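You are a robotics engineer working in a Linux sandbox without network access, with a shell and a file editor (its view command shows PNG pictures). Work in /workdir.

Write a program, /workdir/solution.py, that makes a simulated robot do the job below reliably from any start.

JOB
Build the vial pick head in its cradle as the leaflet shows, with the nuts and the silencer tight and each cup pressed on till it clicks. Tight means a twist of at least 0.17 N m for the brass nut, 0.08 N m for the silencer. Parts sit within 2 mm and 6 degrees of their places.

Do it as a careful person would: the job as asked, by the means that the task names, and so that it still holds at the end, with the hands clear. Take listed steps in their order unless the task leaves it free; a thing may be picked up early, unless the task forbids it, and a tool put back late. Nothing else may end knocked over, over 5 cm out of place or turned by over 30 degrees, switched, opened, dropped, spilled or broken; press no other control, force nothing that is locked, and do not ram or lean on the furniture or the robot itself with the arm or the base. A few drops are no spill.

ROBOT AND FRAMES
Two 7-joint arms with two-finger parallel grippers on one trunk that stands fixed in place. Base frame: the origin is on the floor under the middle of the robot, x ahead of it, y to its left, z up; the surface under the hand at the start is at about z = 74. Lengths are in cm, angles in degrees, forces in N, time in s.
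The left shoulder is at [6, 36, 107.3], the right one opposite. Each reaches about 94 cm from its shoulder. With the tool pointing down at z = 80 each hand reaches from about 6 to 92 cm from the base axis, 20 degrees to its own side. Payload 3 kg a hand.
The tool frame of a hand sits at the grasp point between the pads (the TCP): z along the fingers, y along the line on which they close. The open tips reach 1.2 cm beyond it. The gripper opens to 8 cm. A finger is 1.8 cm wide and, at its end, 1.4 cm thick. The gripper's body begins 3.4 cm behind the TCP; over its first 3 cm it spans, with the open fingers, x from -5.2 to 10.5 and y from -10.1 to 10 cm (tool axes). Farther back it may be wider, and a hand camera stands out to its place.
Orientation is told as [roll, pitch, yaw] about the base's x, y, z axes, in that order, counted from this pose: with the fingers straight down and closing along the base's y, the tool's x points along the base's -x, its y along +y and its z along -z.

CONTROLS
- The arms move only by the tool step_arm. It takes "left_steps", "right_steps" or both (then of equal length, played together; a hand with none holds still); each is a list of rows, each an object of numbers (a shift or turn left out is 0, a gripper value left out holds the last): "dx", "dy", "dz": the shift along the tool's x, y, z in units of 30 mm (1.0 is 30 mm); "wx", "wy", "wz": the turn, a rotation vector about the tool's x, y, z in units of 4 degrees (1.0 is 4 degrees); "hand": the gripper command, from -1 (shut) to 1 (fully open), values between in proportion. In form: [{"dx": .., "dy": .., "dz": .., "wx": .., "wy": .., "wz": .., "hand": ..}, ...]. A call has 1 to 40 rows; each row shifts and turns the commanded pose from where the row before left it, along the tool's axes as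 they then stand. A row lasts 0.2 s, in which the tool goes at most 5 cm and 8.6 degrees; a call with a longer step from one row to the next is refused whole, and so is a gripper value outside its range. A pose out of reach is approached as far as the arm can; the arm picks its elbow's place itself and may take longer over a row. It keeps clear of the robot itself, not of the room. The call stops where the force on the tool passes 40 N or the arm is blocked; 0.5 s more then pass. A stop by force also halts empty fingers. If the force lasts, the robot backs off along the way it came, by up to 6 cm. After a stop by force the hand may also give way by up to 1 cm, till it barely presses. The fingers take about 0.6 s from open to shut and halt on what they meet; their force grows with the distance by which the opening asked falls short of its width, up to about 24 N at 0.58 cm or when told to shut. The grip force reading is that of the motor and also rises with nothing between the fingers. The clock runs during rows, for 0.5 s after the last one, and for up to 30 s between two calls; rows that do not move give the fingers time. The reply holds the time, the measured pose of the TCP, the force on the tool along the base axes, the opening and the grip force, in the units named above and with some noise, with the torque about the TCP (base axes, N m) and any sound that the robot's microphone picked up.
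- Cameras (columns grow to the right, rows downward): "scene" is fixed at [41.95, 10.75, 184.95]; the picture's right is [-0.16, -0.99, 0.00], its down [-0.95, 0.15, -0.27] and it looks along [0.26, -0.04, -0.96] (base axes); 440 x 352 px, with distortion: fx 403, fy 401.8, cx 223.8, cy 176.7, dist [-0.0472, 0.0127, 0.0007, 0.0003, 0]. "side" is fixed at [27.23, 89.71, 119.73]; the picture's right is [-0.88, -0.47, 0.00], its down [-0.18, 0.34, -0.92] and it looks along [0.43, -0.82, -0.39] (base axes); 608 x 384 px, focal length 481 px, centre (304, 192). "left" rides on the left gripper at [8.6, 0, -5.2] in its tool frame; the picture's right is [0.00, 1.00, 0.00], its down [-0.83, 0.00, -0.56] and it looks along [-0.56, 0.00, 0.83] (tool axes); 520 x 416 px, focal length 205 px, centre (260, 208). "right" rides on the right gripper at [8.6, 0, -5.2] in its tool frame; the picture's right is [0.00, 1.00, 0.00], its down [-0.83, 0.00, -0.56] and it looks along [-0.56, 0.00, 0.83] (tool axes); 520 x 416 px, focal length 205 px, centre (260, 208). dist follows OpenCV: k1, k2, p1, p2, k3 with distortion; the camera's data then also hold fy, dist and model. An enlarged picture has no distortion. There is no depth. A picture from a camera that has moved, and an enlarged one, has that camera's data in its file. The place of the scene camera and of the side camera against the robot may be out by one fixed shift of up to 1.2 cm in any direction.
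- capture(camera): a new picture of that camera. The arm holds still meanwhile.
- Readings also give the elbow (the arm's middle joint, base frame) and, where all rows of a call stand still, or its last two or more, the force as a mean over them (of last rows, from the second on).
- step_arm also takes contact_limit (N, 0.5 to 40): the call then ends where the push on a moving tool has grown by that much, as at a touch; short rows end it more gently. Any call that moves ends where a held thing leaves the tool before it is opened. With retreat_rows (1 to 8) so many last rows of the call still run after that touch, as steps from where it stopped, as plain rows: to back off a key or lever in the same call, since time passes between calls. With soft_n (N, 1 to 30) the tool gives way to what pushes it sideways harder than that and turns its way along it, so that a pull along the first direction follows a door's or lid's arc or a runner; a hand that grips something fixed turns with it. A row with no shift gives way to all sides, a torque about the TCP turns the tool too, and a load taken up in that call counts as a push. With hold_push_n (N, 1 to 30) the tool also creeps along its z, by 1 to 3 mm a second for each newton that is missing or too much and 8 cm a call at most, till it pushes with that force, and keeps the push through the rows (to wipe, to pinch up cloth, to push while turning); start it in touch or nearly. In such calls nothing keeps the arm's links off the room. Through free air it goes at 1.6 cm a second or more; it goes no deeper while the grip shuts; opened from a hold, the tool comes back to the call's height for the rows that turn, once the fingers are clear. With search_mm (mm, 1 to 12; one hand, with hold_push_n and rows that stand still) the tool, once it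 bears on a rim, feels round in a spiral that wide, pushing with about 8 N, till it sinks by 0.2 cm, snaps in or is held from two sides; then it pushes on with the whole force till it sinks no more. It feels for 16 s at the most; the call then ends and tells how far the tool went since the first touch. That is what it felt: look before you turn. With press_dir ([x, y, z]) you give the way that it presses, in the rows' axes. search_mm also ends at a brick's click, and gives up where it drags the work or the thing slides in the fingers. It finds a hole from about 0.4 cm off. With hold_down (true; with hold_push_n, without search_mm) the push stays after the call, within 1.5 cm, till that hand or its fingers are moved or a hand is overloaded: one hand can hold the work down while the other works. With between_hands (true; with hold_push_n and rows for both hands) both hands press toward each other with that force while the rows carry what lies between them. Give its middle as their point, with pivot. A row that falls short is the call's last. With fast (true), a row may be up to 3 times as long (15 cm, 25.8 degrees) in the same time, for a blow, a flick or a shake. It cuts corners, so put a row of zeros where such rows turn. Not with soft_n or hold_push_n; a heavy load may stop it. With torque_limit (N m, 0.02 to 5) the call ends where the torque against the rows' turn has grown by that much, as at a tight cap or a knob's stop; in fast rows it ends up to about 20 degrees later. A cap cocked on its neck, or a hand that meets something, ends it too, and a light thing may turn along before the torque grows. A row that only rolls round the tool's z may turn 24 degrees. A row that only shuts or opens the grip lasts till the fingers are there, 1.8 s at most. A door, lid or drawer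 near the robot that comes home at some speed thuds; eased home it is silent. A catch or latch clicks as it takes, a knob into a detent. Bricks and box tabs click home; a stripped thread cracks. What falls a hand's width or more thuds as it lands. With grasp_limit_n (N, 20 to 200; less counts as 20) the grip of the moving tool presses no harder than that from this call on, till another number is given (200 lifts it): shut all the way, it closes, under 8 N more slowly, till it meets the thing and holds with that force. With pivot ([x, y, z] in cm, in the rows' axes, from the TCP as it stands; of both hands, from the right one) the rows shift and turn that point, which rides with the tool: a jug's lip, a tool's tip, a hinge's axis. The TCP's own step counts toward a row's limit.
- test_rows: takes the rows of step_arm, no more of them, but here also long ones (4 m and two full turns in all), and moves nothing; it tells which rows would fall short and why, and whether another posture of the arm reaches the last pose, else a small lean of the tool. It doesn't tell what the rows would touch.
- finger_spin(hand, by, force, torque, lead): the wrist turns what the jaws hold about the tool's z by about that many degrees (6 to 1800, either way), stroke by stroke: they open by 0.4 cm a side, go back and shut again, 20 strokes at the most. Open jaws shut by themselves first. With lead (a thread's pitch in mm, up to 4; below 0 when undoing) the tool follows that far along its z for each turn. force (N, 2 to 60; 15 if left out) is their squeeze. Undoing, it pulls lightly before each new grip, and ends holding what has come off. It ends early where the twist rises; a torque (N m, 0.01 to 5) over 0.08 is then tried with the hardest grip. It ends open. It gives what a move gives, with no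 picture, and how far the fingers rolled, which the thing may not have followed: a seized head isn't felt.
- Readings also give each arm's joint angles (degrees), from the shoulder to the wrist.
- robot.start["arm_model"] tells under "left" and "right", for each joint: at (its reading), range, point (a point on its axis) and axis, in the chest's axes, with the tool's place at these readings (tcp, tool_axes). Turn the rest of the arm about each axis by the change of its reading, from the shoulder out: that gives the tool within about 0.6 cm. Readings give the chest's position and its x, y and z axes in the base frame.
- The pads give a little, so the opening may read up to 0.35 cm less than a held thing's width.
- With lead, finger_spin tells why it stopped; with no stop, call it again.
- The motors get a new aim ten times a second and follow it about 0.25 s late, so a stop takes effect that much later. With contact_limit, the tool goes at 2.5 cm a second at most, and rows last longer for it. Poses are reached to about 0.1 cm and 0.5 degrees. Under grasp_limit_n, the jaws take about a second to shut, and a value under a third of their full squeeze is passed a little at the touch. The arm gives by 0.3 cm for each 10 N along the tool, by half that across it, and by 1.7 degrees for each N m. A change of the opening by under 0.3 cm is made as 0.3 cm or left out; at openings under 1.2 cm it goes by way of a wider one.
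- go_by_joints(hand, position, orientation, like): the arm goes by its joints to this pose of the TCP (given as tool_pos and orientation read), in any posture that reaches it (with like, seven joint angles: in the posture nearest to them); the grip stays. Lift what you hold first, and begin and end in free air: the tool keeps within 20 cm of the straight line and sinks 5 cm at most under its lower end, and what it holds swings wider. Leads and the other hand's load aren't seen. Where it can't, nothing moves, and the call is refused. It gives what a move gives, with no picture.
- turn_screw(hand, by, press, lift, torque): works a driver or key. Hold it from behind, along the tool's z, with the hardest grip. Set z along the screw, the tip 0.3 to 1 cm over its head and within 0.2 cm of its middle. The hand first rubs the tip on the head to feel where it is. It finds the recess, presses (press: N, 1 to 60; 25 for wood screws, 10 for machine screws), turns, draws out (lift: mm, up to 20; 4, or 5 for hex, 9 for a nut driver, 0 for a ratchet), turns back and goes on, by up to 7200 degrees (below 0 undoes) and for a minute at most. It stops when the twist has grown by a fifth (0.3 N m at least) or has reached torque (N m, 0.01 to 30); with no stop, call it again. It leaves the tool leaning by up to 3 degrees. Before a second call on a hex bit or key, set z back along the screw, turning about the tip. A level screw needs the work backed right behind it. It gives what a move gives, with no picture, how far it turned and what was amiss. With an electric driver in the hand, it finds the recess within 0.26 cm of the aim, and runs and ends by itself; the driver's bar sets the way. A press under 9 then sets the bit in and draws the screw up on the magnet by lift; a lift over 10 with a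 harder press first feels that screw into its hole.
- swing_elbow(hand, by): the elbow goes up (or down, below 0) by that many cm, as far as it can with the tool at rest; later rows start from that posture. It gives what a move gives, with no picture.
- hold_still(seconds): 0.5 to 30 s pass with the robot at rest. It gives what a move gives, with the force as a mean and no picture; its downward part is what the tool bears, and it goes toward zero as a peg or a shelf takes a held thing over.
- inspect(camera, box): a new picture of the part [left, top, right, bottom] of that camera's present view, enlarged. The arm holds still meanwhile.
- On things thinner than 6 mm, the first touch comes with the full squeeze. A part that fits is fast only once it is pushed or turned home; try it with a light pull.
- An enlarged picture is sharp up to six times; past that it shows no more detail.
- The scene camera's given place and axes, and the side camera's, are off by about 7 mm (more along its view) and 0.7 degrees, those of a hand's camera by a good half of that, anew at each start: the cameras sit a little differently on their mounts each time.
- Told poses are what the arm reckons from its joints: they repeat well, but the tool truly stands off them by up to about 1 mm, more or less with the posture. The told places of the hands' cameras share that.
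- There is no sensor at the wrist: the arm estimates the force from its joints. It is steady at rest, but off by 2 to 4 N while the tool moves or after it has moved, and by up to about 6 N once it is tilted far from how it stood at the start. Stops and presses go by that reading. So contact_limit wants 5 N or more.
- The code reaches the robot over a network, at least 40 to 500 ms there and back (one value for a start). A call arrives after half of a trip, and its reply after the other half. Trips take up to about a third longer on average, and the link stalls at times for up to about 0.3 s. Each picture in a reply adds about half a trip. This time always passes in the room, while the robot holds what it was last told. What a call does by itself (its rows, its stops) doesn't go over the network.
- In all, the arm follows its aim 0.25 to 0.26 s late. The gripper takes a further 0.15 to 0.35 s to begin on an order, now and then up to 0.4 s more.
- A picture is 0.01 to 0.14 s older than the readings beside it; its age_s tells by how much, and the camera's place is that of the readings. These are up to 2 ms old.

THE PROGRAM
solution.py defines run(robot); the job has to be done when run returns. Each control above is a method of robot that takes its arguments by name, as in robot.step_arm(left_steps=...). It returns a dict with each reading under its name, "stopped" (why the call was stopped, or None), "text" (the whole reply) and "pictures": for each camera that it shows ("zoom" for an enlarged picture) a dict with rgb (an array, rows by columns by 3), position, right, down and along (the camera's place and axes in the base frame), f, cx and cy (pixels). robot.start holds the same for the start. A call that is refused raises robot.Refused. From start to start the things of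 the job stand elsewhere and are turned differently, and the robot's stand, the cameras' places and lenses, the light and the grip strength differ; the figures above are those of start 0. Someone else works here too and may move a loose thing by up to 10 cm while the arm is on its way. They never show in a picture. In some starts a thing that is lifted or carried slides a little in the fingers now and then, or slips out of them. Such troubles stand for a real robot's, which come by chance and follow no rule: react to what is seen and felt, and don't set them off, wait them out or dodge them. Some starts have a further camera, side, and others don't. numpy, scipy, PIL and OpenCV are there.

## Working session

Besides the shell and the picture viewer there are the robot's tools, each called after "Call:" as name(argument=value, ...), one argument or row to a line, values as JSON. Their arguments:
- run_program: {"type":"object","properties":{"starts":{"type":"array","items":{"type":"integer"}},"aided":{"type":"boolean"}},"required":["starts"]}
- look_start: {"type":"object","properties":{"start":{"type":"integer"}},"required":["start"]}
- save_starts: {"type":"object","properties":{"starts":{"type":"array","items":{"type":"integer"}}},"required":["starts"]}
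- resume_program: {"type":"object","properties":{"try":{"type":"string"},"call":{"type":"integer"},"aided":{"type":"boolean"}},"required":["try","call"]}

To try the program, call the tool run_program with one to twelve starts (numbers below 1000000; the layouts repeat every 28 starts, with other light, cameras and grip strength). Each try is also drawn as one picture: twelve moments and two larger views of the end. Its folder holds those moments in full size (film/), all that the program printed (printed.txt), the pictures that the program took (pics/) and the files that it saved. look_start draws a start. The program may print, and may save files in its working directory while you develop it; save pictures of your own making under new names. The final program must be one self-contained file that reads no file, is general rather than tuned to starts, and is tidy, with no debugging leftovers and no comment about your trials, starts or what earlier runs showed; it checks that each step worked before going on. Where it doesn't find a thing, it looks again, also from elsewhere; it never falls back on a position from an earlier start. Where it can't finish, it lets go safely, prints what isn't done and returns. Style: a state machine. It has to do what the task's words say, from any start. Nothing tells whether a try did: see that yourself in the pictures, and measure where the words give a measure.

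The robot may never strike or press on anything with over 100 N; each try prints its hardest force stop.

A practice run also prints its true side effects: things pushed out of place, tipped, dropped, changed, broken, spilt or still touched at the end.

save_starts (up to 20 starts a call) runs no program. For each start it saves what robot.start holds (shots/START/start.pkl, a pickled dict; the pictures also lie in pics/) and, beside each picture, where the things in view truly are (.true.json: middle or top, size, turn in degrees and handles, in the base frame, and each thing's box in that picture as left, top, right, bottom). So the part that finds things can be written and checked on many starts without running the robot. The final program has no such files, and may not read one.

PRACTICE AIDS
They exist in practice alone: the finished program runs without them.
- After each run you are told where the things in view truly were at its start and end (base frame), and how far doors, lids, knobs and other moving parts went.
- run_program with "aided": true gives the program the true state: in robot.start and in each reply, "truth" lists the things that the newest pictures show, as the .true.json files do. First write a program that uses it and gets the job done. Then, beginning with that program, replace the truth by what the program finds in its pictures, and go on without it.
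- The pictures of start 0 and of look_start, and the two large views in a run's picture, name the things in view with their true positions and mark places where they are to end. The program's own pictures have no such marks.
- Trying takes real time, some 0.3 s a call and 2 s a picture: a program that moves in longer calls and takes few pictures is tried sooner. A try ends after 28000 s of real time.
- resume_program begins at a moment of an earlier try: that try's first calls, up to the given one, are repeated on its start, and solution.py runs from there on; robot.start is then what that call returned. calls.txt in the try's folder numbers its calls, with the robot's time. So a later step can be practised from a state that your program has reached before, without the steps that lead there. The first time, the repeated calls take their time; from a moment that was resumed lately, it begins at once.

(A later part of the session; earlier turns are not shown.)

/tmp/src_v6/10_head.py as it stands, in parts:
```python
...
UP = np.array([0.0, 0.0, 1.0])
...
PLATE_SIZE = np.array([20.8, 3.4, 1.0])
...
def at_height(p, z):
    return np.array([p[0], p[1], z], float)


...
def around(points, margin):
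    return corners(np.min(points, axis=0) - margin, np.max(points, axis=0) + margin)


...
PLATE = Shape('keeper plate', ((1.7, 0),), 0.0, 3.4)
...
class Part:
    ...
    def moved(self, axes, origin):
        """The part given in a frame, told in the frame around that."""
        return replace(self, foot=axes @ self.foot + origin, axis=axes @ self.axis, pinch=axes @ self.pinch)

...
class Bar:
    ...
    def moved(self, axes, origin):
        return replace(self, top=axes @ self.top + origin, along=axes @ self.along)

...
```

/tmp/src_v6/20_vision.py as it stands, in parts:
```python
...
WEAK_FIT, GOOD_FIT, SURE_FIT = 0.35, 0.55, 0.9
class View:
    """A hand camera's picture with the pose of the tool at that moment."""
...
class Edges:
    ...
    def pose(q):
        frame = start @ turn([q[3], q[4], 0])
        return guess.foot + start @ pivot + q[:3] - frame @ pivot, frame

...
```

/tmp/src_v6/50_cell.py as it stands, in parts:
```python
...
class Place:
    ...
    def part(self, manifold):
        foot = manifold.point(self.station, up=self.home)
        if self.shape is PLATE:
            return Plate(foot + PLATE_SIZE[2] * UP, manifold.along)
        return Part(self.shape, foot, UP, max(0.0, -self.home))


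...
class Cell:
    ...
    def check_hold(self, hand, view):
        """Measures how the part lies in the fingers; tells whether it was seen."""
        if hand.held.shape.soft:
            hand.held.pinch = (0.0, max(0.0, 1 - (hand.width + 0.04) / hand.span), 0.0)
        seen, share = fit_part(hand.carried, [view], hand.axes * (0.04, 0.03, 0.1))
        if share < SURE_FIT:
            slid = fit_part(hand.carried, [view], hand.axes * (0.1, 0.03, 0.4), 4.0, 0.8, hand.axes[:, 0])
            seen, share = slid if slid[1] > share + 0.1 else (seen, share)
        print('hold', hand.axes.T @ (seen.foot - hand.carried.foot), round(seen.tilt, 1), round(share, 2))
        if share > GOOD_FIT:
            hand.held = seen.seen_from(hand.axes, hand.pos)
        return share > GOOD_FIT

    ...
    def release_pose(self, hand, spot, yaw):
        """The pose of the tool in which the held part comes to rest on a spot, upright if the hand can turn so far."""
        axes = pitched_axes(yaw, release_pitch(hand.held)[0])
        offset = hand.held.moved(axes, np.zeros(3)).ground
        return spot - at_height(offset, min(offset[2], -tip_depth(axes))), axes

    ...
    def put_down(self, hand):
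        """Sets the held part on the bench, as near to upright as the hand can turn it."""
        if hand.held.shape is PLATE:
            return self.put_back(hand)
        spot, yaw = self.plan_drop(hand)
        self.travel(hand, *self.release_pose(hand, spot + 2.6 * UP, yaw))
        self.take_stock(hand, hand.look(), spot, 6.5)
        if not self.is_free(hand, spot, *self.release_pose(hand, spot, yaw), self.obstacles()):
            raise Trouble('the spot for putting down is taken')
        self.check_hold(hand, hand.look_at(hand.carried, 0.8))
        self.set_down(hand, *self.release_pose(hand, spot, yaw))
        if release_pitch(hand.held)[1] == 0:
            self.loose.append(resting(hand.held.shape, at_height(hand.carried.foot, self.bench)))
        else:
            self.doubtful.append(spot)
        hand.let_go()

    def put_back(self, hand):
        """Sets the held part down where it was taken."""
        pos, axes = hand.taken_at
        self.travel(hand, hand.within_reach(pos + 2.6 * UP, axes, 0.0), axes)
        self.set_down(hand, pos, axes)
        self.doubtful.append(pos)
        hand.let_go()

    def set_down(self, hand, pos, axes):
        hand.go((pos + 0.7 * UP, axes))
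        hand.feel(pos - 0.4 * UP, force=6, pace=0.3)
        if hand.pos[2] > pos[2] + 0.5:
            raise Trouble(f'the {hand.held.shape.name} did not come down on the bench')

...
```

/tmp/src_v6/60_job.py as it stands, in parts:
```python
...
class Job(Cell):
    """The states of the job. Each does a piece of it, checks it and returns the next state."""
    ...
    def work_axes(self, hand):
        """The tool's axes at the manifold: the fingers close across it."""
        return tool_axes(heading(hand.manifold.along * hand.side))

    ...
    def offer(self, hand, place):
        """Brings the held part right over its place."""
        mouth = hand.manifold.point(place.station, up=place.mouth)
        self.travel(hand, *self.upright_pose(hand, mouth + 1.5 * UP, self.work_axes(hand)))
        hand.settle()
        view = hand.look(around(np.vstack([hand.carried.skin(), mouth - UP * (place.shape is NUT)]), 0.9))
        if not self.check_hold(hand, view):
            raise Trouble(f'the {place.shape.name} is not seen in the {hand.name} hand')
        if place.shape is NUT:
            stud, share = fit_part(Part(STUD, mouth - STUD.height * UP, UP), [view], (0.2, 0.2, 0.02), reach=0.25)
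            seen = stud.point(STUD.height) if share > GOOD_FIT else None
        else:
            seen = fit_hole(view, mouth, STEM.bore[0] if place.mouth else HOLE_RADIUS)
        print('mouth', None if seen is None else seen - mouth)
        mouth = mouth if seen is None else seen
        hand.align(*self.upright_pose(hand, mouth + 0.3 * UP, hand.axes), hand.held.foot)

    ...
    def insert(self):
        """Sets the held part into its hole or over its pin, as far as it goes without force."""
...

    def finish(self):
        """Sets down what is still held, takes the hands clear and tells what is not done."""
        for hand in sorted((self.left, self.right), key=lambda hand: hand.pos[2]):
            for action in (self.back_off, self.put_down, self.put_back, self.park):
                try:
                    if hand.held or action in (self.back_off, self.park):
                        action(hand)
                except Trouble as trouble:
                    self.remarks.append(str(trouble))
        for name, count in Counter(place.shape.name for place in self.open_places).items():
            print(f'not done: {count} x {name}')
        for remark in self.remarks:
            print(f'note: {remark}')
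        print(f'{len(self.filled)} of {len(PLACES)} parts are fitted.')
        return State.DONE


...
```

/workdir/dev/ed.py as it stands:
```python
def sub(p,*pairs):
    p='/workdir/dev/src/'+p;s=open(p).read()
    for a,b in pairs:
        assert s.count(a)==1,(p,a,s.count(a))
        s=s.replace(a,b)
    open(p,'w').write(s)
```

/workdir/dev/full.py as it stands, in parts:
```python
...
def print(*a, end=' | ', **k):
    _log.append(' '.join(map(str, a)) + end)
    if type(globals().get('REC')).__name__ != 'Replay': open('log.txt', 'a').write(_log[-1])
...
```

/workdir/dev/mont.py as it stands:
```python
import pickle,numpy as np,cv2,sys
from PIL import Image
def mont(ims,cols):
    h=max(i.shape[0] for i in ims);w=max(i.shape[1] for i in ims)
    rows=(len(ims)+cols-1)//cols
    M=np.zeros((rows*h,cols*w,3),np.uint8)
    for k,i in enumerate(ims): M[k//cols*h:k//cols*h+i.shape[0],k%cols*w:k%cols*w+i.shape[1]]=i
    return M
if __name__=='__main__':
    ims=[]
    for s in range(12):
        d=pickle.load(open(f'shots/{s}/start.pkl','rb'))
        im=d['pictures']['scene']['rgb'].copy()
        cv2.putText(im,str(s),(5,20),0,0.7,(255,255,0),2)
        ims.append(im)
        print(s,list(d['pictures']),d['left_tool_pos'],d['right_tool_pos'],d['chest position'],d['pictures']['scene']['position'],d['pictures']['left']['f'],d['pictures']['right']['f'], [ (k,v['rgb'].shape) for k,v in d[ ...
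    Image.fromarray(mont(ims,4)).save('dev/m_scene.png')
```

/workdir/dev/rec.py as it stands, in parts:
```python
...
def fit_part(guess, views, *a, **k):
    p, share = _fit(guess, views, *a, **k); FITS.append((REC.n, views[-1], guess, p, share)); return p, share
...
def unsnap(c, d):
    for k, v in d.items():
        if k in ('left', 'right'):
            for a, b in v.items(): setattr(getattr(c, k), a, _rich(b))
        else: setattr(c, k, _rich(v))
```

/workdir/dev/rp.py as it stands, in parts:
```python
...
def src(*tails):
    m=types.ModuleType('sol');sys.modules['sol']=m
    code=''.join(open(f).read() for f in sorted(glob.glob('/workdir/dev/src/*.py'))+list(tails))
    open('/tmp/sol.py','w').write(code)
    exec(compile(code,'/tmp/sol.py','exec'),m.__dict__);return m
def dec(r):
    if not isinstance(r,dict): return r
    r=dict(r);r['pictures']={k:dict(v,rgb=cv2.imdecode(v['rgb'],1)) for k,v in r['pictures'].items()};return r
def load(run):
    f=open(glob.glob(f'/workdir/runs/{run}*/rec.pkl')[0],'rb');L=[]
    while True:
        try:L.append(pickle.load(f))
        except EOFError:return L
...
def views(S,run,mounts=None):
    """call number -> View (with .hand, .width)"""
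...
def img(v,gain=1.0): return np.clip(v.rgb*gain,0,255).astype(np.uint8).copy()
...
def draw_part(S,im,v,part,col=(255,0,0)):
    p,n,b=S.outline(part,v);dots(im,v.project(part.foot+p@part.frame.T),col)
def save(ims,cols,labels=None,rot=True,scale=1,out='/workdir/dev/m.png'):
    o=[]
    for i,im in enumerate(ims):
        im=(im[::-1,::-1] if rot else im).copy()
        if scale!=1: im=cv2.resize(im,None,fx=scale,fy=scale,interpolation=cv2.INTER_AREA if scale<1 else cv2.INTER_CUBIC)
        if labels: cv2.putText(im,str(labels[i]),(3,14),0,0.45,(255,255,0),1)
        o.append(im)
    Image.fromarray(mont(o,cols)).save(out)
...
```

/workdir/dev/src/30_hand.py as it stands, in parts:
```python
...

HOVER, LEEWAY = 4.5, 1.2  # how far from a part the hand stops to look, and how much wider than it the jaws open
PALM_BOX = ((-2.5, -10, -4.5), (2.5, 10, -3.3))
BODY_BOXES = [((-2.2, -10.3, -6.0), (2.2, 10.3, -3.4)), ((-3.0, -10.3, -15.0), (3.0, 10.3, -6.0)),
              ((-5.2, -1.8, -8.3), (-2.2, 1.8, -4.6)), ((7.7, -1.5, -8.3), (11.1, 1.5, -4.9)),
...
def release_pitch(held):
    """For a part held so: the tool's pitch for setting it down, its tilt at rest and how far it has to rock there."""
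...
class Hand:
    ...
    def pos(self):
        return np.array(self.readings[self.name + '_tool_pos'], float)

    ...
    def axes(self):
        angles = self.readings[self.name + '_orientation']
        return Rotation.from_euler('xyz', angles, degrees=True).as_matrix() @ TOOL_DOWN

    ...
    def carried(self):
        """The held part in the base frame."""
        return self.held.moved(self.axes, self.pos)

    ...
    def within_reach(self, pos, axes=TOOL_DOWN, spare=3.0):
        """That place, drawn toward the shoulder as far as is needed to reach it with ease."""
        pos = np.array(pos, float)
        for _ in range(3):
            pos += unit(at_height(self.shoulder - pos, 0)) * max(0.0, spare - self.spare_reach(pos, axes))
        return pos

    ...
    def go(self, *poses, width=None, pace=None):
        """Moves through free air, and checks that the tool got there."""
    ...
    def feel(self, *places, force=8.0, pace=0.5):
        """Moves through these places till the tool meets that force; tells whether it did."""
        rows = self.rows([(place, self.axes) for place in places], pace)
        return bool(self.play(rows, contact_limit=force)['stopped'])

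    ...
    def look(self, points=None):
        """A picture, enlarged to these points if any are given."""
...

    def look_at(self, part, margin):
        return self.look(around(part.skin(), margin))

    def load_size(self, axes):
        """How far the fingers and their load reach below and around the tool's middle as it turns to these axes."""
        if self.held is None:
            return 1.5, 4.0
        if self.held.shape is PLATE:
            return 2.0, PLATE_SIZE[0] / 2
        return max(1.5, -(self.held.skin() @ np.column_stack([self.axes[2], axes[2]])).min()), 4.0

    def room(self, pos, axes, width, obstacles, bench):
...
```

```bash
cd /workdir/dev; cat rp.py | head -80; cat rec.py; ./cl 030_start13 160-200 170
```

```text
"""offline helpers: load a recorded run; replay the current source on it"""
import pickle,glob,sys,types,numpy as np,cv2
from PIL import Image
sys.path.insert(0,'/workdir/dev')
from mont import mont
np.set_printoptions(precision=2,suppress=True,linewidth=200)
def src(*tails):
    m=types.ModuleType('sol');sys.modules['sol']=m
    code=''.join(open(f).read() for f in sorted(glob.glob('/workdir/dev/src/*.py'))+list(tails))
    open('/tmp/sol.py','w').write(code)
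    exec(compile(code,'/tmp/sol.py','exec'),m.__dict__);return m
def dec(r):
    if not isinstance(r,dict): return r
    r=dict(r);r['pictures']={k:dict(v,rgb=cv2.imdecode(v['rgb'],1)) for k,v in r['pictures'].items()};return r
def load(run):
    f=open(glob.glob(f'/workdir/runs/{run}*/rec.pkl')[0],'rb');L=[]
    while True:
        try:L.append(pickle.load(f))
        except EOFError:return L
class End(BaseException):pass
class Replay:
    replay=True
    class Refused(Exception):pass
    def __init__(s,run,stop=None): s.L=load(run);s.start=dec(s.L[0][2]);s.n=0;s.stop=stop;s.truth=s.start.get('truth')
    def __getattr__(s,name):
        def f(**kw):
            s.n+=1
            if s.n>=len(s.L) or (s.stop and s.n>s.stop): raise End('end')
            n,k,r=s.L[s.n]
            if n!=name: raise End(f'diverged at {s.n}: {name} vs {n}')
            if isinstance(r,str): raise s.Refused(r)
            if r.get('truth'): s.truth=r['truth']
            return dec(r)
        return f
def views(S,run,mounts=None):
    """call number -> View (with .hand, .width)"""
    L=load(run);out={};last=dict(L[0][2])
    for i,(n,k,r) in enumerate(L):
        if not isinstance(r,dict):continue
        last.update(r)
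        if n in('capture','inspect') and k['camera'] in('left','right'):
            h=k['camera'];p=list(dec(r)['pictures'].values())[0]
            v=S.View(p,last[h+'_tool_pos'],(mounts or {}).get(h,np.zeros(6)),last[h+'_gripper_width']);v.hand=h;v.truth=last.get('truth');out[i]=v
    return out
def img(v,gain=1.0): return np.clip(v.rgb*gain,0,255).astype(np.uint8).copy()
def dots(im,px,col=(255,0,0),r=0):
    for u in np.atleast_2d(px):
        if np.isfinite(u).all() and abs(u).max()<5000:
            if r: cv2.circle(im,(int(u[0]),int(u[1])),r,col,1)
            elif 0<=u[0]<im.shape[1] and 0<=u[1]<im.shape[0]: im[int(u[1]),int(u[0])]=col
def draw_part(S,im,v,part,col=(255,0,0)):
    p,n,b=S.outline(part,v);dots(im,v.project(part.foot+p@part.frame.T),col)
def save(ims,cols,labels=None,rot=True,scale=1,out='/workdir/dev/m.png'):
    o=[]
    for i,im in enumerate(ims):
        im=(im[::-1,::-1] if rot else im).copy()
        if scale!=1: im=cv2.resize(im,None,fx=scale,fy=scale,interpolation=cv2.INTER_AREA if scale<1 else cv2.INTER_CUBIC)
        if labels: cv2.putText(im,str(labels[i]),(3,14),0,0.45,(255,255,0),1)
        o.append(im)
    Image.fromarray(mont(o,cols)).save(out)
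if __name__=='__main__':
    import argparse
    a=argparse.ArgumentParser();a.add_argument('run');a.add_argument('-c',type=int,default=3);a.add_argument('-n',default='0-9999');a.add_argument('-s',type=float,default=.8);a.add_argument('-t',action='store_true');a=a.parse_args()
    want=[]
    for t in a.n.split(','):
        x,_,y=t.partition('-');want+=range(int(x),int(y or x)+1)
    L=load(a.run)
    if a.t:
        for i in want:
            if i>=len(L):break
            n,k,r=L[i]
            if isinstance(r,str): print(i,n,'REFUSED',r[:150]);continue
            h='left' if 'left_steps' in k or k.get('hand')=='left' or k.get('camera')=='left' else 'right' if 'right_steps' in k or 'hand' in k or 'camera' in k else h if i and 'h' in dir() else 'left'
            kk={x:(len(y) if x.endswith('steps') else y) for x,y in k.items() if x not in('box','camera','seconds')}
            if 'time_s' in r and h+'_tool_pos' in r: print(i,'%.0fs'%r['time_s'],n[:6],kk,r[h+'_tool_pos'],r[h+'_orientation'],'F',r[h+'_force'],'w',r[h+'_gripper_width'],r[h+'_grip_force'],(r['stopped'] or '')[:60],*[f'{x}={y}' for x,y in r.items() if not x.startswith(('left','right','chest')) and x not in('stopped','text','time_s','pictures','truth','arm_model')])
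            else: print(i,n,kk)
    else:
        ims=[(i,list(dec(L[i][2])['pictures'].values())[0]['rgb']) for i in want if 0<i<len(L) and L[i][0] in('capture','inspect') and isinstance(L[i][2],dict)]
        print([i for i,_ in ims]);save([m for _,m in ims],a.c,[i for i,_ in ims],scale=a.s)


# ================= dev only
import pickle as _pickle, time as _time, traceback as _tb
np.set_printoptions(precision=2, suppress=True, linewidth=200)
class Rec:
    def __init__(s, robot):
        s.robot = robot; s.Refused = robot.Refused; s.start = robot.start; s.cost = {}; s.n = 0; s.truth = robot.start.get('truth')
        s.f = open('rec.pkl', 'wb'); s.put('start', {}, robot.start)
    def put(s, name, kw, r):
        if isinstance(r, dict):
            r = dict(r)
            r['pictures'] = {k: dict(v, rgb=cv2.imencode('.png', np.asarray(v['rgb']))[1]) for k, v in (r.get('pictures') or {}).items()}
            if r.get('truth'): s.truth = r['truth']
        _pickle.dump((name, kw, r), s.f); s.f.flush()
    def __getattr__(s, name):
        def f(**kw):
            s.n += 1; t = _time.time()
            try: r = getattr(s.robot, name)(**kw)
            except s.robot.Refused as e:
                s.put(name, kw, str(e)); raise
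            c = s.cost.setdefault(name, [0, 0]); c[0] += 1; c[1] += _time.time() - t
            s.put(name, kw, r); return r
        return f
def dev_main(robot, body):
    r = robot if type(robot).__name__ == 'Replay' else Rec(robot)
    globals()["REC"] = r; t = _time.process_time()
    try: body(r)
    except Exception: print(_tb.format_exc()[-1500:])
    print('calls', r.n, 'cpu %.0f' % (_time.process_time() - t), {k: (v[0], round(v[1])) for k, v in r.__dict__.get('cost', {}).items()})
_fit = fit_part
FITS = []
def fit_part(guess, views, *a, **k):
    p, share = _fit(guess, views, *a, **k); FITS.append((REC.n, views[-1], guess, p, share)); return p, share
def _plain(o):
    if isinstance(o, Shape): return ('Shape', o.name.upper().split()[-1])
    if isinstance(o, (Part, Bar, Place)): return (type(o).__name__, {k: _plain(v) for k, v in o.__dict__.items()})
    if isinstance(o, list): return [_plain(v) for v in o]
    if isinstance(o, tuple): o = np.array(o)
    if isinstance(o, np.ndarray): return ('A', np.round(o, 4).tolist() if o.size < 100 else np.round(o, 1).tolist())
    return o.item() if isinstance(o, np.generic) else o
def _rich(o):
    if isinstance(o, list): return [_rich(v) for v in o]
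    if not isinstance(o, tuple): return o
    if o[0] == 'Shape': return globals()[o[1]]
    if o[0] == 'A': return np.array(o[1], float) if len(o[1]) else np.empty((0, 3))
    return globals()[o[0]](**{k: _rich(v) for k, v in o[1].items()})
def snap(c):
    d = {k: _plain(v) for k, v in c.__dict__.items() if k not in ('left', 'right', 'aim', 'failed_aims')}
    for h in (c.left, c.right): d[h.name] = {k: _plain(getattr(h, k)) for k in ('mount', 'manifold', 'held', 'span')}
    return d
def unsnap(c, d):
    for k, v in d.items():
        if k in ('left', 'right'):
            for a, b in v.items(): setattr(getattr(c, k), a, _rich(b))
        else: setattr(c, k, _rich(v))
160 258s {R: 6, cl: 6} [60.58, 14.09, 75.9] [-0.2, 0.1, 29.9] F [1.3, 2.5, 0.1] w 1.97 44.2 stopped in row 6 (right hand): the force on the tool changed 
161 259s {R: 1, 'grasp_limit_n': 200} [60.58, 14.09, 75.89] [-0.2, 0.1, 29.9] F [1.4, 2.7, -0.3] w 3.37 0.0 
162 261s {R: 5} [60.56, 14.09, 79.39] [-0.2, 0.1, 29.9] F [0.3, 1.9, -1.3] w 3.37 0.0 
163 262s {R: 6} [60.6, 14.03, 94.03] [0.1, 0.3, 29.9] F [2.5, 2.0, -1.7] w 3.37 0.1 
164 266s go_by_ {'hand': 'right', 'position': [39.995599999999996, -39.9924, 101.3], 'orientation': [0, 0, 25], 'like': [6.4, -26.3, 5.7, 143.2, 2.9, 62.9, 10.3]} [39.94,
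165 268s {L: 10} [63.68, 32.64, 82.55] [0.1, 0.1, -49.7] F [-0.7, 0.1, 0.1] w 2.4 0.0 
167 inspect {}
168 273s {L: 14, cl: 9} [63.79, 32.62, 78.18] [0.2, 0.0, -49.7] F [0.1, 1.4, 0.5] w 2.4 0.1 
169 275s {L: 1, 'grasp_limit_n': 200} [63.78, 32.61, 78.17] [0.2, 0.0, -50.2] F [0.4, 1.7, 0.3] w 1.1 44.4 
170 276s {L: 5} [63.74, 32.61, 80.11] [0.2, 0.0, -50.2] F [-0.2, 1.4, -1.6] w 1.05 43.5 
171 282s {L: 25} [77.15, 7.02, 83.88] [-0.1, -0.4, -89.5] F [-0.8, 0.9, -1.6] w 1.05 43.8 
173 inspect {}
175 287s {L: 5} [77.17, 7.01, 86.93] [-0.1, -0.4, -89.5] F [-0.3, 1.2, -1.5] w 1.05 44.3 
176 288s {L: 6} [77.08, 6.91, 83.78] [0.0, 0.4, -90.3] F [-0.2, 1.1, 0.3] w 1.05 44.2 
178 inspect {}
180 293s {L: 5} [77.08, 6.9, 86.84] [-0.1, 0.4, -90.3] F [-0.5, 1.8, -0.9] w 1.05 43.7 
181 297s {L: 16} [60.49, 0.36, 80.34] [0.1, -0.1, -90.2] F [-0.3, 0.1, -0.4] w 1.05 44.4 
182 capture {}
183 inspect {}
184 298s {L: 1} [60.66, 0.33, 79.44] [0.3, -0.4, -90.2] F [-2.0, 0.9, 17.3] w 1.05 43.8 
185 299s {L: 1} [60.7, 0.31, 79.1] [0.4, -0.4, -90.6] F [-2.6, -0.2, 28.2] w 1.09 43.4 
187 302s {L: 5} [60.45, 0.54, 80.45] [-0.2, 0.3, -90.6] F [0.6, 0.3, 0.6] w 1.07 44.0 
188 303s {L: 1} [60.69, 0.3, 82.09] [0.2, -0.2, -90.6] F [0.5, 0.5, -0.9] w 1.07 44.3 
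189 307s {L: 20} [77.04, 6.89, 83.89] [0.1, -0.2, -90.2] F [-0.5, 0.8, 0.0] w 1.07 44.0 
191 inspect {}
193 312s {L: 5} [77.05, 6.86, 86.91] [0.1, -0.2, -90.2] F [0.1, 1.1, 0.2] w 1.07 44.5 
194 316s {L: 16} [60.51, 0.45, 80.39] [0.0, 0.0, -130.1] F [0.1, 1.0, -0.7] w 1.07 43.7 
195 capture {}
196 inspect {}
197 317s {L: 1} [60.58, 0.38, 79.09] [0.0, 0.0, -130.1] F [-2.4, 2.8, 10.9] w 1.09 44.0 
198 318s {L: 1} [60.59, 0.36, 79.08] [0.2, 0.1, -130.1] F [-4.2, 4.1, 23.0] w 1.09 43.8 
200 321s {L: 5} [60.39, 0.44, 80.89] [0.0, 0.0, -130.1] F [-0.2, 1.5, -0.4] w 1.09 43.5 
```

```bash
cd /workdir; ls runs | tail -20; cut -c1-3000 runs/030_start13/log.txt | tail -8; ls runs/030_start13/*.pkl | head -60
```

```text
020_start7
021_start7
022_start7
023_start4
023_start8
024_start8
025_start8
026_start7
027_start7
028_start11
028_start2
028_start6
028_start9
029_start6
030_start1
030_start10
030_start12
030_start13
030_start3
030_start5
[84 121s gather] pick cup 0 1.0 | [90 132s relay] hold [-0.02  0.01  0.01] 0.2 0.94 | [97 143s survey] 
[97 143s gather] pick nut 0 0.9 | [103 154s relay] hold [ 0.01  0.01 -0.  ] 0.1 0.98 | [110 167s survey] 
[110 167s gather] pick spacer 0 1.0 | [116 178s relay] hold [-0.04  0.01 -0.  ] 0.1 1.0 | [123 188s survey] 
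[123 188s gather] pick spacer 0 1.0 | [129 199s relay] hold [-0.04  0.01  0.02] 0.4 1.0 | [136 213s survey] 
[136 213s gather] pick cup 0 1.0 | [142 225s relay] hold [-0.01  0.01  0.03] 0.2 0.81 | [149 236s survey] 
[149 236s gather] pick nut 0 0.95 | [155 248s relay] hold [0.01 0.01 0.09] 0.2 0.99 | [162 261s survey] 
[162 261s gather] 
[162 261s fetch] pick stem 0 0.79 | [170 276s insert] hold [0.03 0.02 0.15] 0.4 0.18 | insert: the stem is not seen in the left hand | [173 283s recover] [175 287s insert] hold [-0.19  0.37  0.55] 5.9 0.31 | insert: the stem is not seen in the left hand | [178 290s recover] [180 293s relay] hold [ 0.08 -0.11  0.5 ] 2.8 0.43 | relay: the left arm fell short of its aim | [185 299s recover] [188 303s insert] hold [ 0.05 -0.13  0.86] 1.7 0.4 | insert: the stem is not seen in the left hand | [191 309s recover] [193 312s relay] hold [ 0.11 -0.08  0.79] 1.2 0.44 | relay: the left arm fell short of its aim | [198 318s recover] [201 322s insert] hold [ 0.12  0.46 -0.06] 7.4 0.29 | insert: the stem is not seen in the left hand | [204 328s recover] [206 331s relay] hold [-0.11 -0.03  1.06] 2.8 0.42 | relay: the left arm fell short of its aim | [211 337s recover] [214 341s insert] hold [ 0.15 -0.16  0.09] 2.9 0.25 | insert: the stem is not seen in the left hand | [217 347s recover] [219 350s relay] hold [0.01 0.03 0.04] 0.2 0.26 | relay: the left arm fell short of its aim | [224 357s recover] [227 361s insert] hold [ 0.03 -0.01  0.11] 0.1 0.2 | insert: the stem is not seen in the left hand | [230 367s recover] [232 371s relay] hold [ 0.09 -0.01 -0.79] 2.4 0.38 | relay: the left arm fell short of its aim | [237 378s recover] [240 381s insert] hold [-0.01  0.04  0.83] 2.3 0.35 | insert: the stem is not seen in the left hand | [243 388s recover] [245 391s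 relay] hold [ 0.13 -0.14 -0.36] 2.8 0.5 | relay: the left arm fell short of its aim | [250 400s finish] hold [ 0.36 -0.5  -0.98] 8.9 0.45 | not done: 5 x stem | not done: 1 x keeper plate | not done: 2 x nut | not done: 1 x silencer | not done: 5 x spacer | not done: 5 x cup | note: the left arm was stopped: stopped in row 1 (left hand): the held thing left the tool; the commanded pose is now the measured one | 0 of 19 parts are fitted. | calls 264 cpu 34 {'go_by_joints': (4, 8), 'step_arm': (140, 383), 'capture': (17, 24), 'hold_still': (44, 57), 'inspect': (59, 66)} | 
runs/030_start13/rec.pkl
runs/030_start13/snap_0_calibrate.pkl
runs/030_start13/snap_103_relay.pkl
runs/030_start13/snap_110_gather.pkl
runs/030_start13/snap_110_survey.pkl
runs/030_start13/snap_116_relay.pkl
runs/030_start13/snap_123_gather.pkl
runs/030_start13/snap_123_survey.pkl
runs/030_start13/snap_129_relay.pkl
runs/030_start13/snap_136_gather.pkl
runs/030_start13/snap_136_survey.pkl
runs/030_start13/snap_142_relay.pkl
runs/030_start13/snap_149_gather.pkl
runs/030_start13/snap_149_survey.pkl
runs/030_start13/snap_155_relay.pkl
runs/030_start13/snap_162_fetch.pkl
runs/030_start13/snap_162_gather.pkl
runs/030_start13/snap_162_survey.pkl
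runs/030_start13/snap_170_insert.pkl
runs/030_start13/snap_173_recover.pkl
runs/030_start13/snap_175_insert.pkl
runs/030_start13/snap_178_recover.pkl
runs/030_start13/snap_180_relay.pkl
runs/030_start13/snap_185_recover.pkl
runs/030_start13/snap_188_insert.pkl
runs/030_start13/snap_191_recover.pkl
runs/030_start13/snap_193_relay.pkl
runs/030_start13/snap_198_recover.pkl
runs/030_start13/snap_201_insert.pkl
runs/030_start13/snap_204_recover.pkl
runs/030_start13/snap_206_relay.pkl
runs/030_start13/snap_211_recover.pkl
runs/030_start13/snap_214_insert.pkl
runs/030_start13/snap_217_recover.pkl
runs/030_start13/snap_219_relay.pkl
runs/030_start13/snap_224_recover.pkl
runs/030_start13/snap_227_insert.pkl
runs/030_start13/snap_230_recover.pkl
runs/030_start13/snap_232_relay.pkl
runs/030_start13/snap_237_recover.pkl
runs/030_start13/snap_240_insert.pkl
runs/030_start13/snap_243_recover.pkl
runs/030_start13/snap_245_relay.pkl
runs/030_start13/snap_250_finish.pkl
runs/030_start13/snap_57_survey.pkl
runs/030_start13/snap_71_gather.pkl
runs/030_start13/snap_77_relay.pkl
runs/030_start13/snap_84_gather.pkl
runs/030_start13/snap_84_survey.pkl
runs/030_start13/snap_90_relay.pkl
runs/030_start13/snap_97_gather.pkl
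runs/030_start13/snap_97_survey.pkl
```

```bash
cd /workdir/dev; python3 rp.py 030_start13 -n 167,173,178,183,191,196 -c 3 -s 0.8
```

```text
[167, 173, 178, 183, 191, 196]
```

View /workdir/dev/m.png

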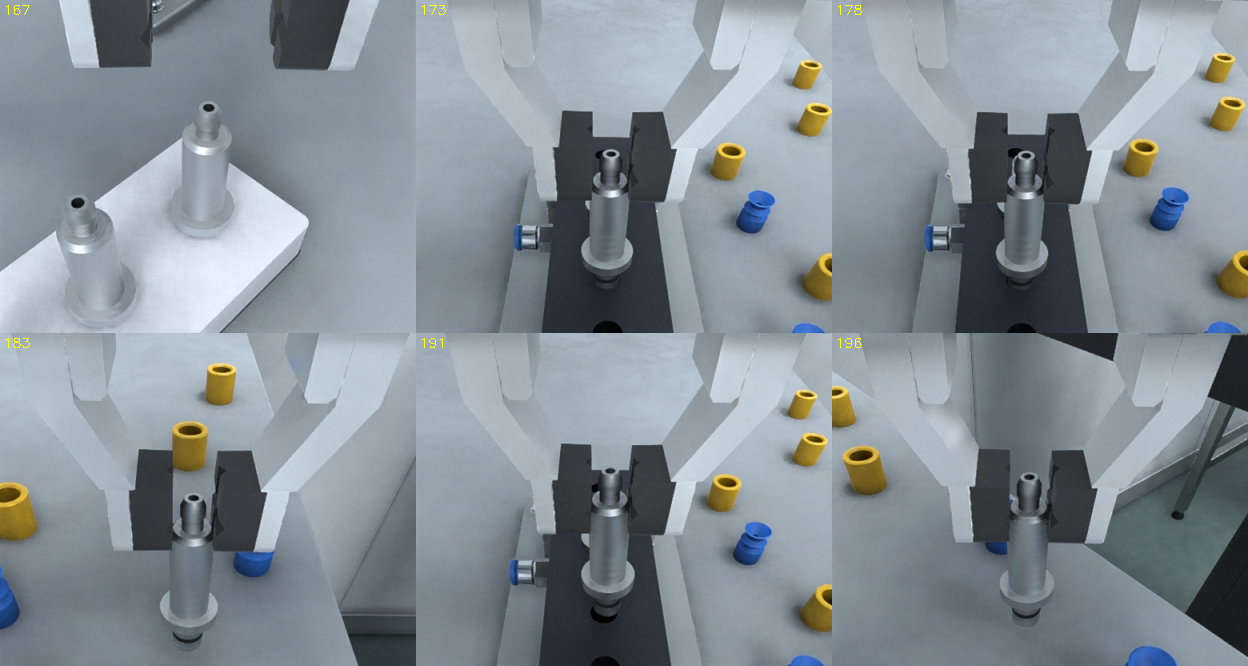

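```bash
cd /workdir/dev; cat ed.py; cat > /tmp/e1.py <<'EOF'
from ed import sub
sub('30_hand.py',
("""HOVER, LEEWAY = 4.5, 1.2  # how far from a part the hand stops to look, and how much wider than it the jaws open
""",
"""HOVER, LEEWAY = 4.5, 1.2  # how far from a part the hand stops to look, and how much wider than it the jaws open
SLIDE = 2.2  # how far a part may slide down in the fingers and still be held
"""),
("""        if self.held.shape is PLATE:
            return 2.0, PLATE_SIZE[0] / 2
        return max(1.5, -(self.held.skin() @ np.column_stack([self.axes[2], axes[2]])).min()), 4.0
""",
"""        if self.held.shape is PLATE:
            return 2.0, PLATE_SIZE[0] / 2
        return SLIDE / 2 - (self.held.skin() @ np.column_stack([self.axes[2], axes[2]])).min(initial=-1.0), 4.0
"""),
("""    def look_at(self, part, margin):
        return self.look(around(part.skin(), margin))
""",
"""    def look_at(self, part, margin):
        return self.look(around(part.skin(), margin))

    def look_at_load(self):
        \"\"\"A picture of the held part and of the room below it.\"\"\"
        skin = self.carried.skin()
        return self.look(around(np.vstack([skin, skin - SLIDE * UP]), 0.8))
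"""))
sub('50_cell.py',
("""        seen, share = fit_part(hand.carried, [view], hand.axes * (0.04, 0.03, 0.1))
        if share < SURE_FIT:
            slid = fit_part(hand.carried, [view], hand.axes * (0.1, 0.03, 0.4), 4.0, 0.8, hand.axes[:, 0])
            seen, share = slid if slid[1] > share + 0.1 else (seen, share)
""",
"""        seen, share = fit_part(hand.carried, [view], hand.axes * (0.04, 0.03, 0.1))
        if share < SURE_FIT:
            guesses = (hand.carried.moved(np.eye(3), -drop * UP) for drop in np.arange(-0.3, SLIDE, 0.3))
            slid = max((fit_part(guess, [view], hand.axes * (0.1, 0.03, 0.3), 4.0, 0.3, hand.axes[:, 0])
                        for guess in guesses), key=lambda fit: fit[1])
            seen, share = slid if slid[1] > share + 0.1 else (seen, share)
"""),
("""        self.check_hold(hand, hand.look_at(hand.carried, 0.8))
        self.set_down(hand, *self.release_pose(hand, spot, yaw))
        if release_pitch(hand.held)[1] == 0:
""",
"""        seen = self.check_hold(hand, hand.look_at_load())
        self.set_down(hand, *self.release_pose(hand, spot, yaw), 0.5 if seen else SLIDE)
        if seen and release_pitch(hand.held)[1] == 0:
"""),
("""        self.set_down(hand, pos, axes)
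        self.doubtful.append(pos)
""",
"""        self.set_down(hand, pos, axes, PLATE_SIZE[2] if hand.held.shape is PLATE else SLIDE)
        self.doubtful.append(pos)
"""),
("""    def set_down(self, hand, pos, axes):
        hand.go((pos + 0.7 * UP, axes))
        hand.feel(pos - 0.4 * UP, force=6, pace=0.3)
        if hand.pos[2] > pos[2] + 0.5:
""",
"""    def set_down(self, hand, pos, axes, slack):
        \"\"\"Lowers the held part till it touches, which has to be no more than `slack` above this pose.\"\"\"
        hand.go((hand.within_reach(at_height(pos, hand.pos[2]), axes, 0.0), axes))
        if not hand.feel(pos + 0.7 * UP, force=9):
            hand.feel(pos - 0.4 * UP, force=6, pace=0.3)
        if hand.pos[2] > pos[2] + slack:
"""))
sub('60_job.py',
("""mouth + 1.5 * UP, self.work_axes(hand)))""","""mouth + SLIDE * UP, self.work_axes(hand)))"""),
("""    def finish(self):
        \"\"\"Sets down what is still held, takes the hands clear and tells what is not done.\"\"\"
        for hand in sorted((self.left, self.right), key=lambda hand: hand.pos[2]):
            for action in (self.back_off, self.put_down, self.put_back, self.park):
                try:
                    if hand.held or action in (self.back_off, self.park):
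                        action(hand)
                except Trouble as trouble:
                    self.remarks.append(str(trouble))
""",
"""    def attempt(self, action, hand):
        try:
            action(hand)
        except Trouble as trouble:
            self.remarks.append(str(trouble))

    def finish(self):
        \"\"\"Sets down what is still held, takes the hands clear and tells what is not done.\"\"\"
        for hand in sorted((self.left, self.right), key=lambda hand: hand.pos[2]):
            for way_to_let_go in (self.put_down, self.put_back):
                self.attempt(self.back_off, hand)
                if hand.held:
                    self.attempt(way_to_let_go, hand)
            self.attempt(self.park, hand)
"""))
EOF
PYTHONPATH=. python3 /tmp/e1.py
cat > /tmp/t_hold.py <<'EOF'
import sys,pickle,glob,time
sys.path.insert(0,'/workdir/dev')
from rp import *
S=src('/workdir/dev/rec.py'); S.REC=type('R',(),{'n':0})()
def cell(run,snapf,upto):
    L=load(run); r=dict(L[0][2])
    for n,k,x in L[1:upto+1]:
        if isinstance(x,dict): r.update(x)
    rob=type('R',(),{})(); rob.start=dict(L[0][2]); 
    c=S.Job(rob); c.left.readings.update(r); S.unsnap(c,pickle.load(open(snapf,'rb'))); return c
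run='030_start13'
c0=cell(run,f'/workdir/runs/{run}/snap_170_insert.pkl',170)
V=views(S,run,{'left':c0.left.mount})
ims=[]
for n in (173,178,183,191,196,204):
    c=cell(run,f'/workdir/runs/{run}/snap_170_insert.pkl',n); t=time.time()
    print(n,end=' '); c.check_hold(c.left,V[n]); print('   %.1fs'%(time.time()-t))
    im=img(V[n]); draw_part(S,im,V[n],c.left.carried); ims.append(im)
save(ims,3,scale=0.8)
EOF
timeout 300 python3 /tmp/t_hold.py
```

```text
def sub(p,*pairs):
    p='/workdir/dev/src/'+p;s=open(p).read()
    for a,b in pairs:
        assert s.count(a)==1,(p,a,s.count(a))
        s=s.replace(a,b)
    open(p,'w').write(s)
173 hold [-0.03 -0.09  1.74] 1.9 0.91
   1.2s
178 hold [-0.06 -0.08  1.74] 1.4 0.92
   1.2s
183 hold [ 0.02 -0.08  1.8 ] 1.0 0.85
   1.4s
191 hold [-0.01 -0.15  1.36] 1.9 0.88
   1.3s
196 hold [ 0.   -0.14  1.35] 2.0 0.84
   1.3s
204 hold [-0.02 -0.01  1.58] 0.5 0.93
   1.3s
```

View /workdir/dev/m.png

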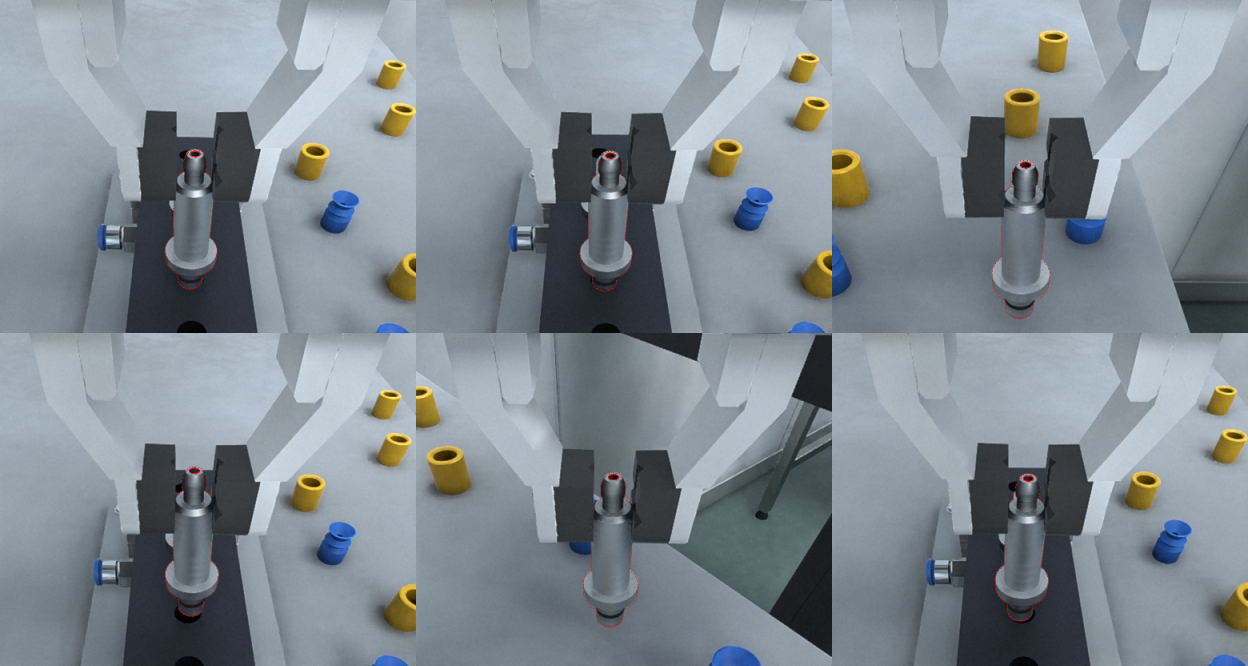

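```bash
cd /workdir/dev; cat > t_hold.py <<'EOF'
import sys,pickle,glob,time,os,io,contextlib
sys.path.insert(0,'/workdir/dev')
from rp import *
from multiprocessing import Pool
S=src('/workdir/dev/rec.py'); S.REC=type('R',(),{'n':0})()
def job(run):
    L=load(run); out=[]
    for f in sorted(glob.glob(f'/workdir/runs/{run}/snap_*_insert.pkl')+glob.glob(f'/workdir/runs/{run}/snap_*_relay.pkl')):
        n0=int(os.path.basename(f).split('_')[1])
        rob=type('R',(),{})(); rob.start=dict(L[0][2]); c=S.Job(rob); S.unsnap(c,pickle.load(open(f,'rb'))); h=c.holder
        if h is None or h.held.shape is S.PLATE: continue
        ns=[i for i in range(n0+1,min(n0+9,len(L))) if L[i][0]=='inspect']
        if not ns: continue
        n=ns[0] if 'insert' in f else [i for i in ns if i+1<len(L) and L[i+1][0]!='inspect'][0]
        for _,k,x in L[1:n+1]:
            if isinstance(x,dict): h.readings.update({a:b for a,b in x.items() if a!='pictures'})
        v=S.View(dec(L[n][2])['pictures']['zoom'],h.pos,h.mount,h.width,h.carried); b=h.held
        buf=io.StringIO()
        with contextlib.redirect_stdout(buf): c.check_hold(h,v)
        share=float(buf.getvalue().split()[-1]); d=h.held.foot-b.foot
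        out.append((run,n,b.shape.name,share,d))
    return out
if __name__=='__main__':
    runs=[os.path.basename(r) for a in sys.argv[1:] for r in sorted(glob.glob(f'/workdir/runs/{a}*'))]
    R=sum(Pool(os.cpu_count()).map(job,runs),[])
    for name in('stem','silencer','nut','spacer','cup'):
        s=[r[3] for r in R if r[2]==name]; print(name,len(s),np.percentile(s,[0,10,50]))
    for r in R:
        if r[3]<0.75 or np.abs(r[4]).max()>0.2: print(r)
EOF
nproc; timeout 550 python3 t_hold.py 028 030_start1_ 030_start10 030_start12 030_start3 030_start5 2>&1 | tail -40
```

```text
2
stem 40 [0.82 0.85 0.88]
silencer 16 [0.72 0.91 0.95]
nut 30 [0.62 0.86 0.98]
spacer 61 [0.71 0.78 0.95]
cup 69 [0.71 0.76 0.88]
('028_start11', 173, 'nut', 0.62, array([-0.01,  0.01, -0.01]))
('028_start11', 384, 'spacer', 0.9, array([-0.01, -0.02,  0.22]))
('028_start2', 389, 'spacer', 0.71, array([-0.02, -0.01,  0.01]))
('028_start2', 494, 'cup', 0.71, array([-0.02, -0.01, -0.05]))
('028_start6', 185, 'nut', 0.96, array([-0.74,  0.03,  0.36]))
('028_start6', 408, 'spacer', 0.72, array([-0.03, -0.  ,  0.02]))
('028_start6', 489, 'cup', 0.73, array([ 0.01, -0.01, -0.  ]))
('028_start6', 527, 'cup', 0.72, array([-0.01, -0.01, -0.01]))
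('028_start9', 407, 'silencer', 0.96, array([-0.24,  0.02,  0.08]))
('030_start12', 336, 'silencer', 0.72, array([-0.01, -0.02, -0.07]))
('030_start3', 172, 'nut', 0.86, array([-0.64,  0.01,  0.53]))
('030_start3', 518, 'cup', 0.73, array([-0.  ,  0.02, -0.07]))
('030_start5', 166, 'spacer', 0.71, array([-0.01,  0.  , -0.  ]))
```

```bash
cd /workdir/dev; cat > /tmp/t2.py <<'EOF'
import sys,pickle,glob,time,os
sys.path.insert(0,'/workdir/dev')
from rp import *
S=src('/workdir/dev/rec.py'); S.REC=type('R',(),{'n':0})()
ims=[]
for run,n in (('028_start6',185),('030_start3',172),('028_start11',173)):
    L=load(run)
    f=max((f for f in glob.glob(f'/workdir/runs/{run}/snap_*_relay.pkl') if int(os.path.basename(f).split('_')[1])<n),key=lambda f:int(os.path.basename(f).split('_')[1]))
    rob=type('R',(),{})(); rob.start=dict(L[0][2]); c=S.Job(rob); S.unsnap(c,pickle.load(open(f,'rb'))); h=c.holder
    for _,k,x in L[1:n+1]:
        if isinstance(x,dict): h.readings.update({a:b for a,b in x.items() if a!='pictures'})
    v=S.View(dec(L[n][2])['pictures']['zoom'],h.pos,h.mount,h.width,h.carried)
    im=img(v); draw_part(S,im,v,h.carried,(0,0,255)); print(h.held.foot,h.held.axis,h.readings[h.name+'_orientation']); c.check_hold(h,v); draw_part(S,im,v,h.carried); ims.append(im)
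save(ims,3,scale=0.9)
EOF
timeout 300 python3 /tmp/t2.py; ./cl 030_start3 164-178 150
```

```text
[-1.16 -0.    1.21] [ 0.71  0.   -0.71] [0.0, 45.2, -130.0]
hold [-0.74  0.03  0.36] 3.4 0.96
[-1.25  0.    1.7 ] [ 0.59 -0.   -0.81] [-0.2, 36.1, -155.8]
hold [-0.64  0.01  0.53] 0.4 0.86
[0.79 0.   1.52] [-0.42 -0.   -0.91] [0.1, -25.0, 29.7]
hold [-0.01  0.01 -0.01] 0.1 0.62
164 282s {R: 4} [84.6, -6.12, 79.61] [-14.6, 34.9, -160.2] F [2.4, 1.6, -1.9] w 3.38 0.2 
166 inspect {}
167 287s {R: 15, cl: 9} [86.43, -4.17, 76.11] [-14.6, 34.9, -160.2] F [3.2, 3.1, -0.8] w 3.38 0.1 
168 288s {R: 1, 'grasp_limit_n': 200} [86.46, -4.21, 76.16] [-14.2, 35.0, -160.0] F [2.8, 2.9, -0.1] w 2.14 25.3 
169 289s {R: 1} [86.36, -4.15, 76.89] [-14.2, 34.9, -160.0] F [3.3, 2.8, -0.5] w 2.02 24.7 
170 296s {R: 28} [57.63, 5.0, 78.81] [-0.2, 36.1, -155.8] F [2.6, 1.2, -1.5] w 2.02 25.0 
171 capture {}
172 inspect {}
173 297s {R: 1} [57.55, 5.0, 76.85] [0.4, 35.5, -154.9] F [2.8, 0.5, -1.5] w 2.02 24.8 
174 299s {R: 6, cl: 6} [57.53, 5.1, 76.52] [0.2, 35.6, -155.1] F [2.9, 1.9, -1.4] w 2.02 24.7 stopped in row 5 (right hand): the force on the tool cha
175 300s {R: 1, 'grasp_limit_n': 200} [57.53, 5.1, 76.52] [0.2, 35.6, -155.0] F [3.1, 2.2, -2.0] w 3.43 0.0 
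176 302s {R: 5} [55.74, 4.21, 79.36] [0.2, 35.6, -155.1] F [2.1, 1.9, -2.0] w 3.43 0.1 
177 304s {R: 6} [55.67, 4.17, 94.03] [0.1, 35.5, -155.1] F [2.0, 2.1, -2.0] w 3.43 0.0 
178 308s go_by_ {'hand': 'right', 'position': [40.01, -40.0, 101.3], 'orientation': [0, 0, 25], 'like': [16.5, -10.3, 5.3, 133.6, 1.3, 56.6, 21.2]} [3
```

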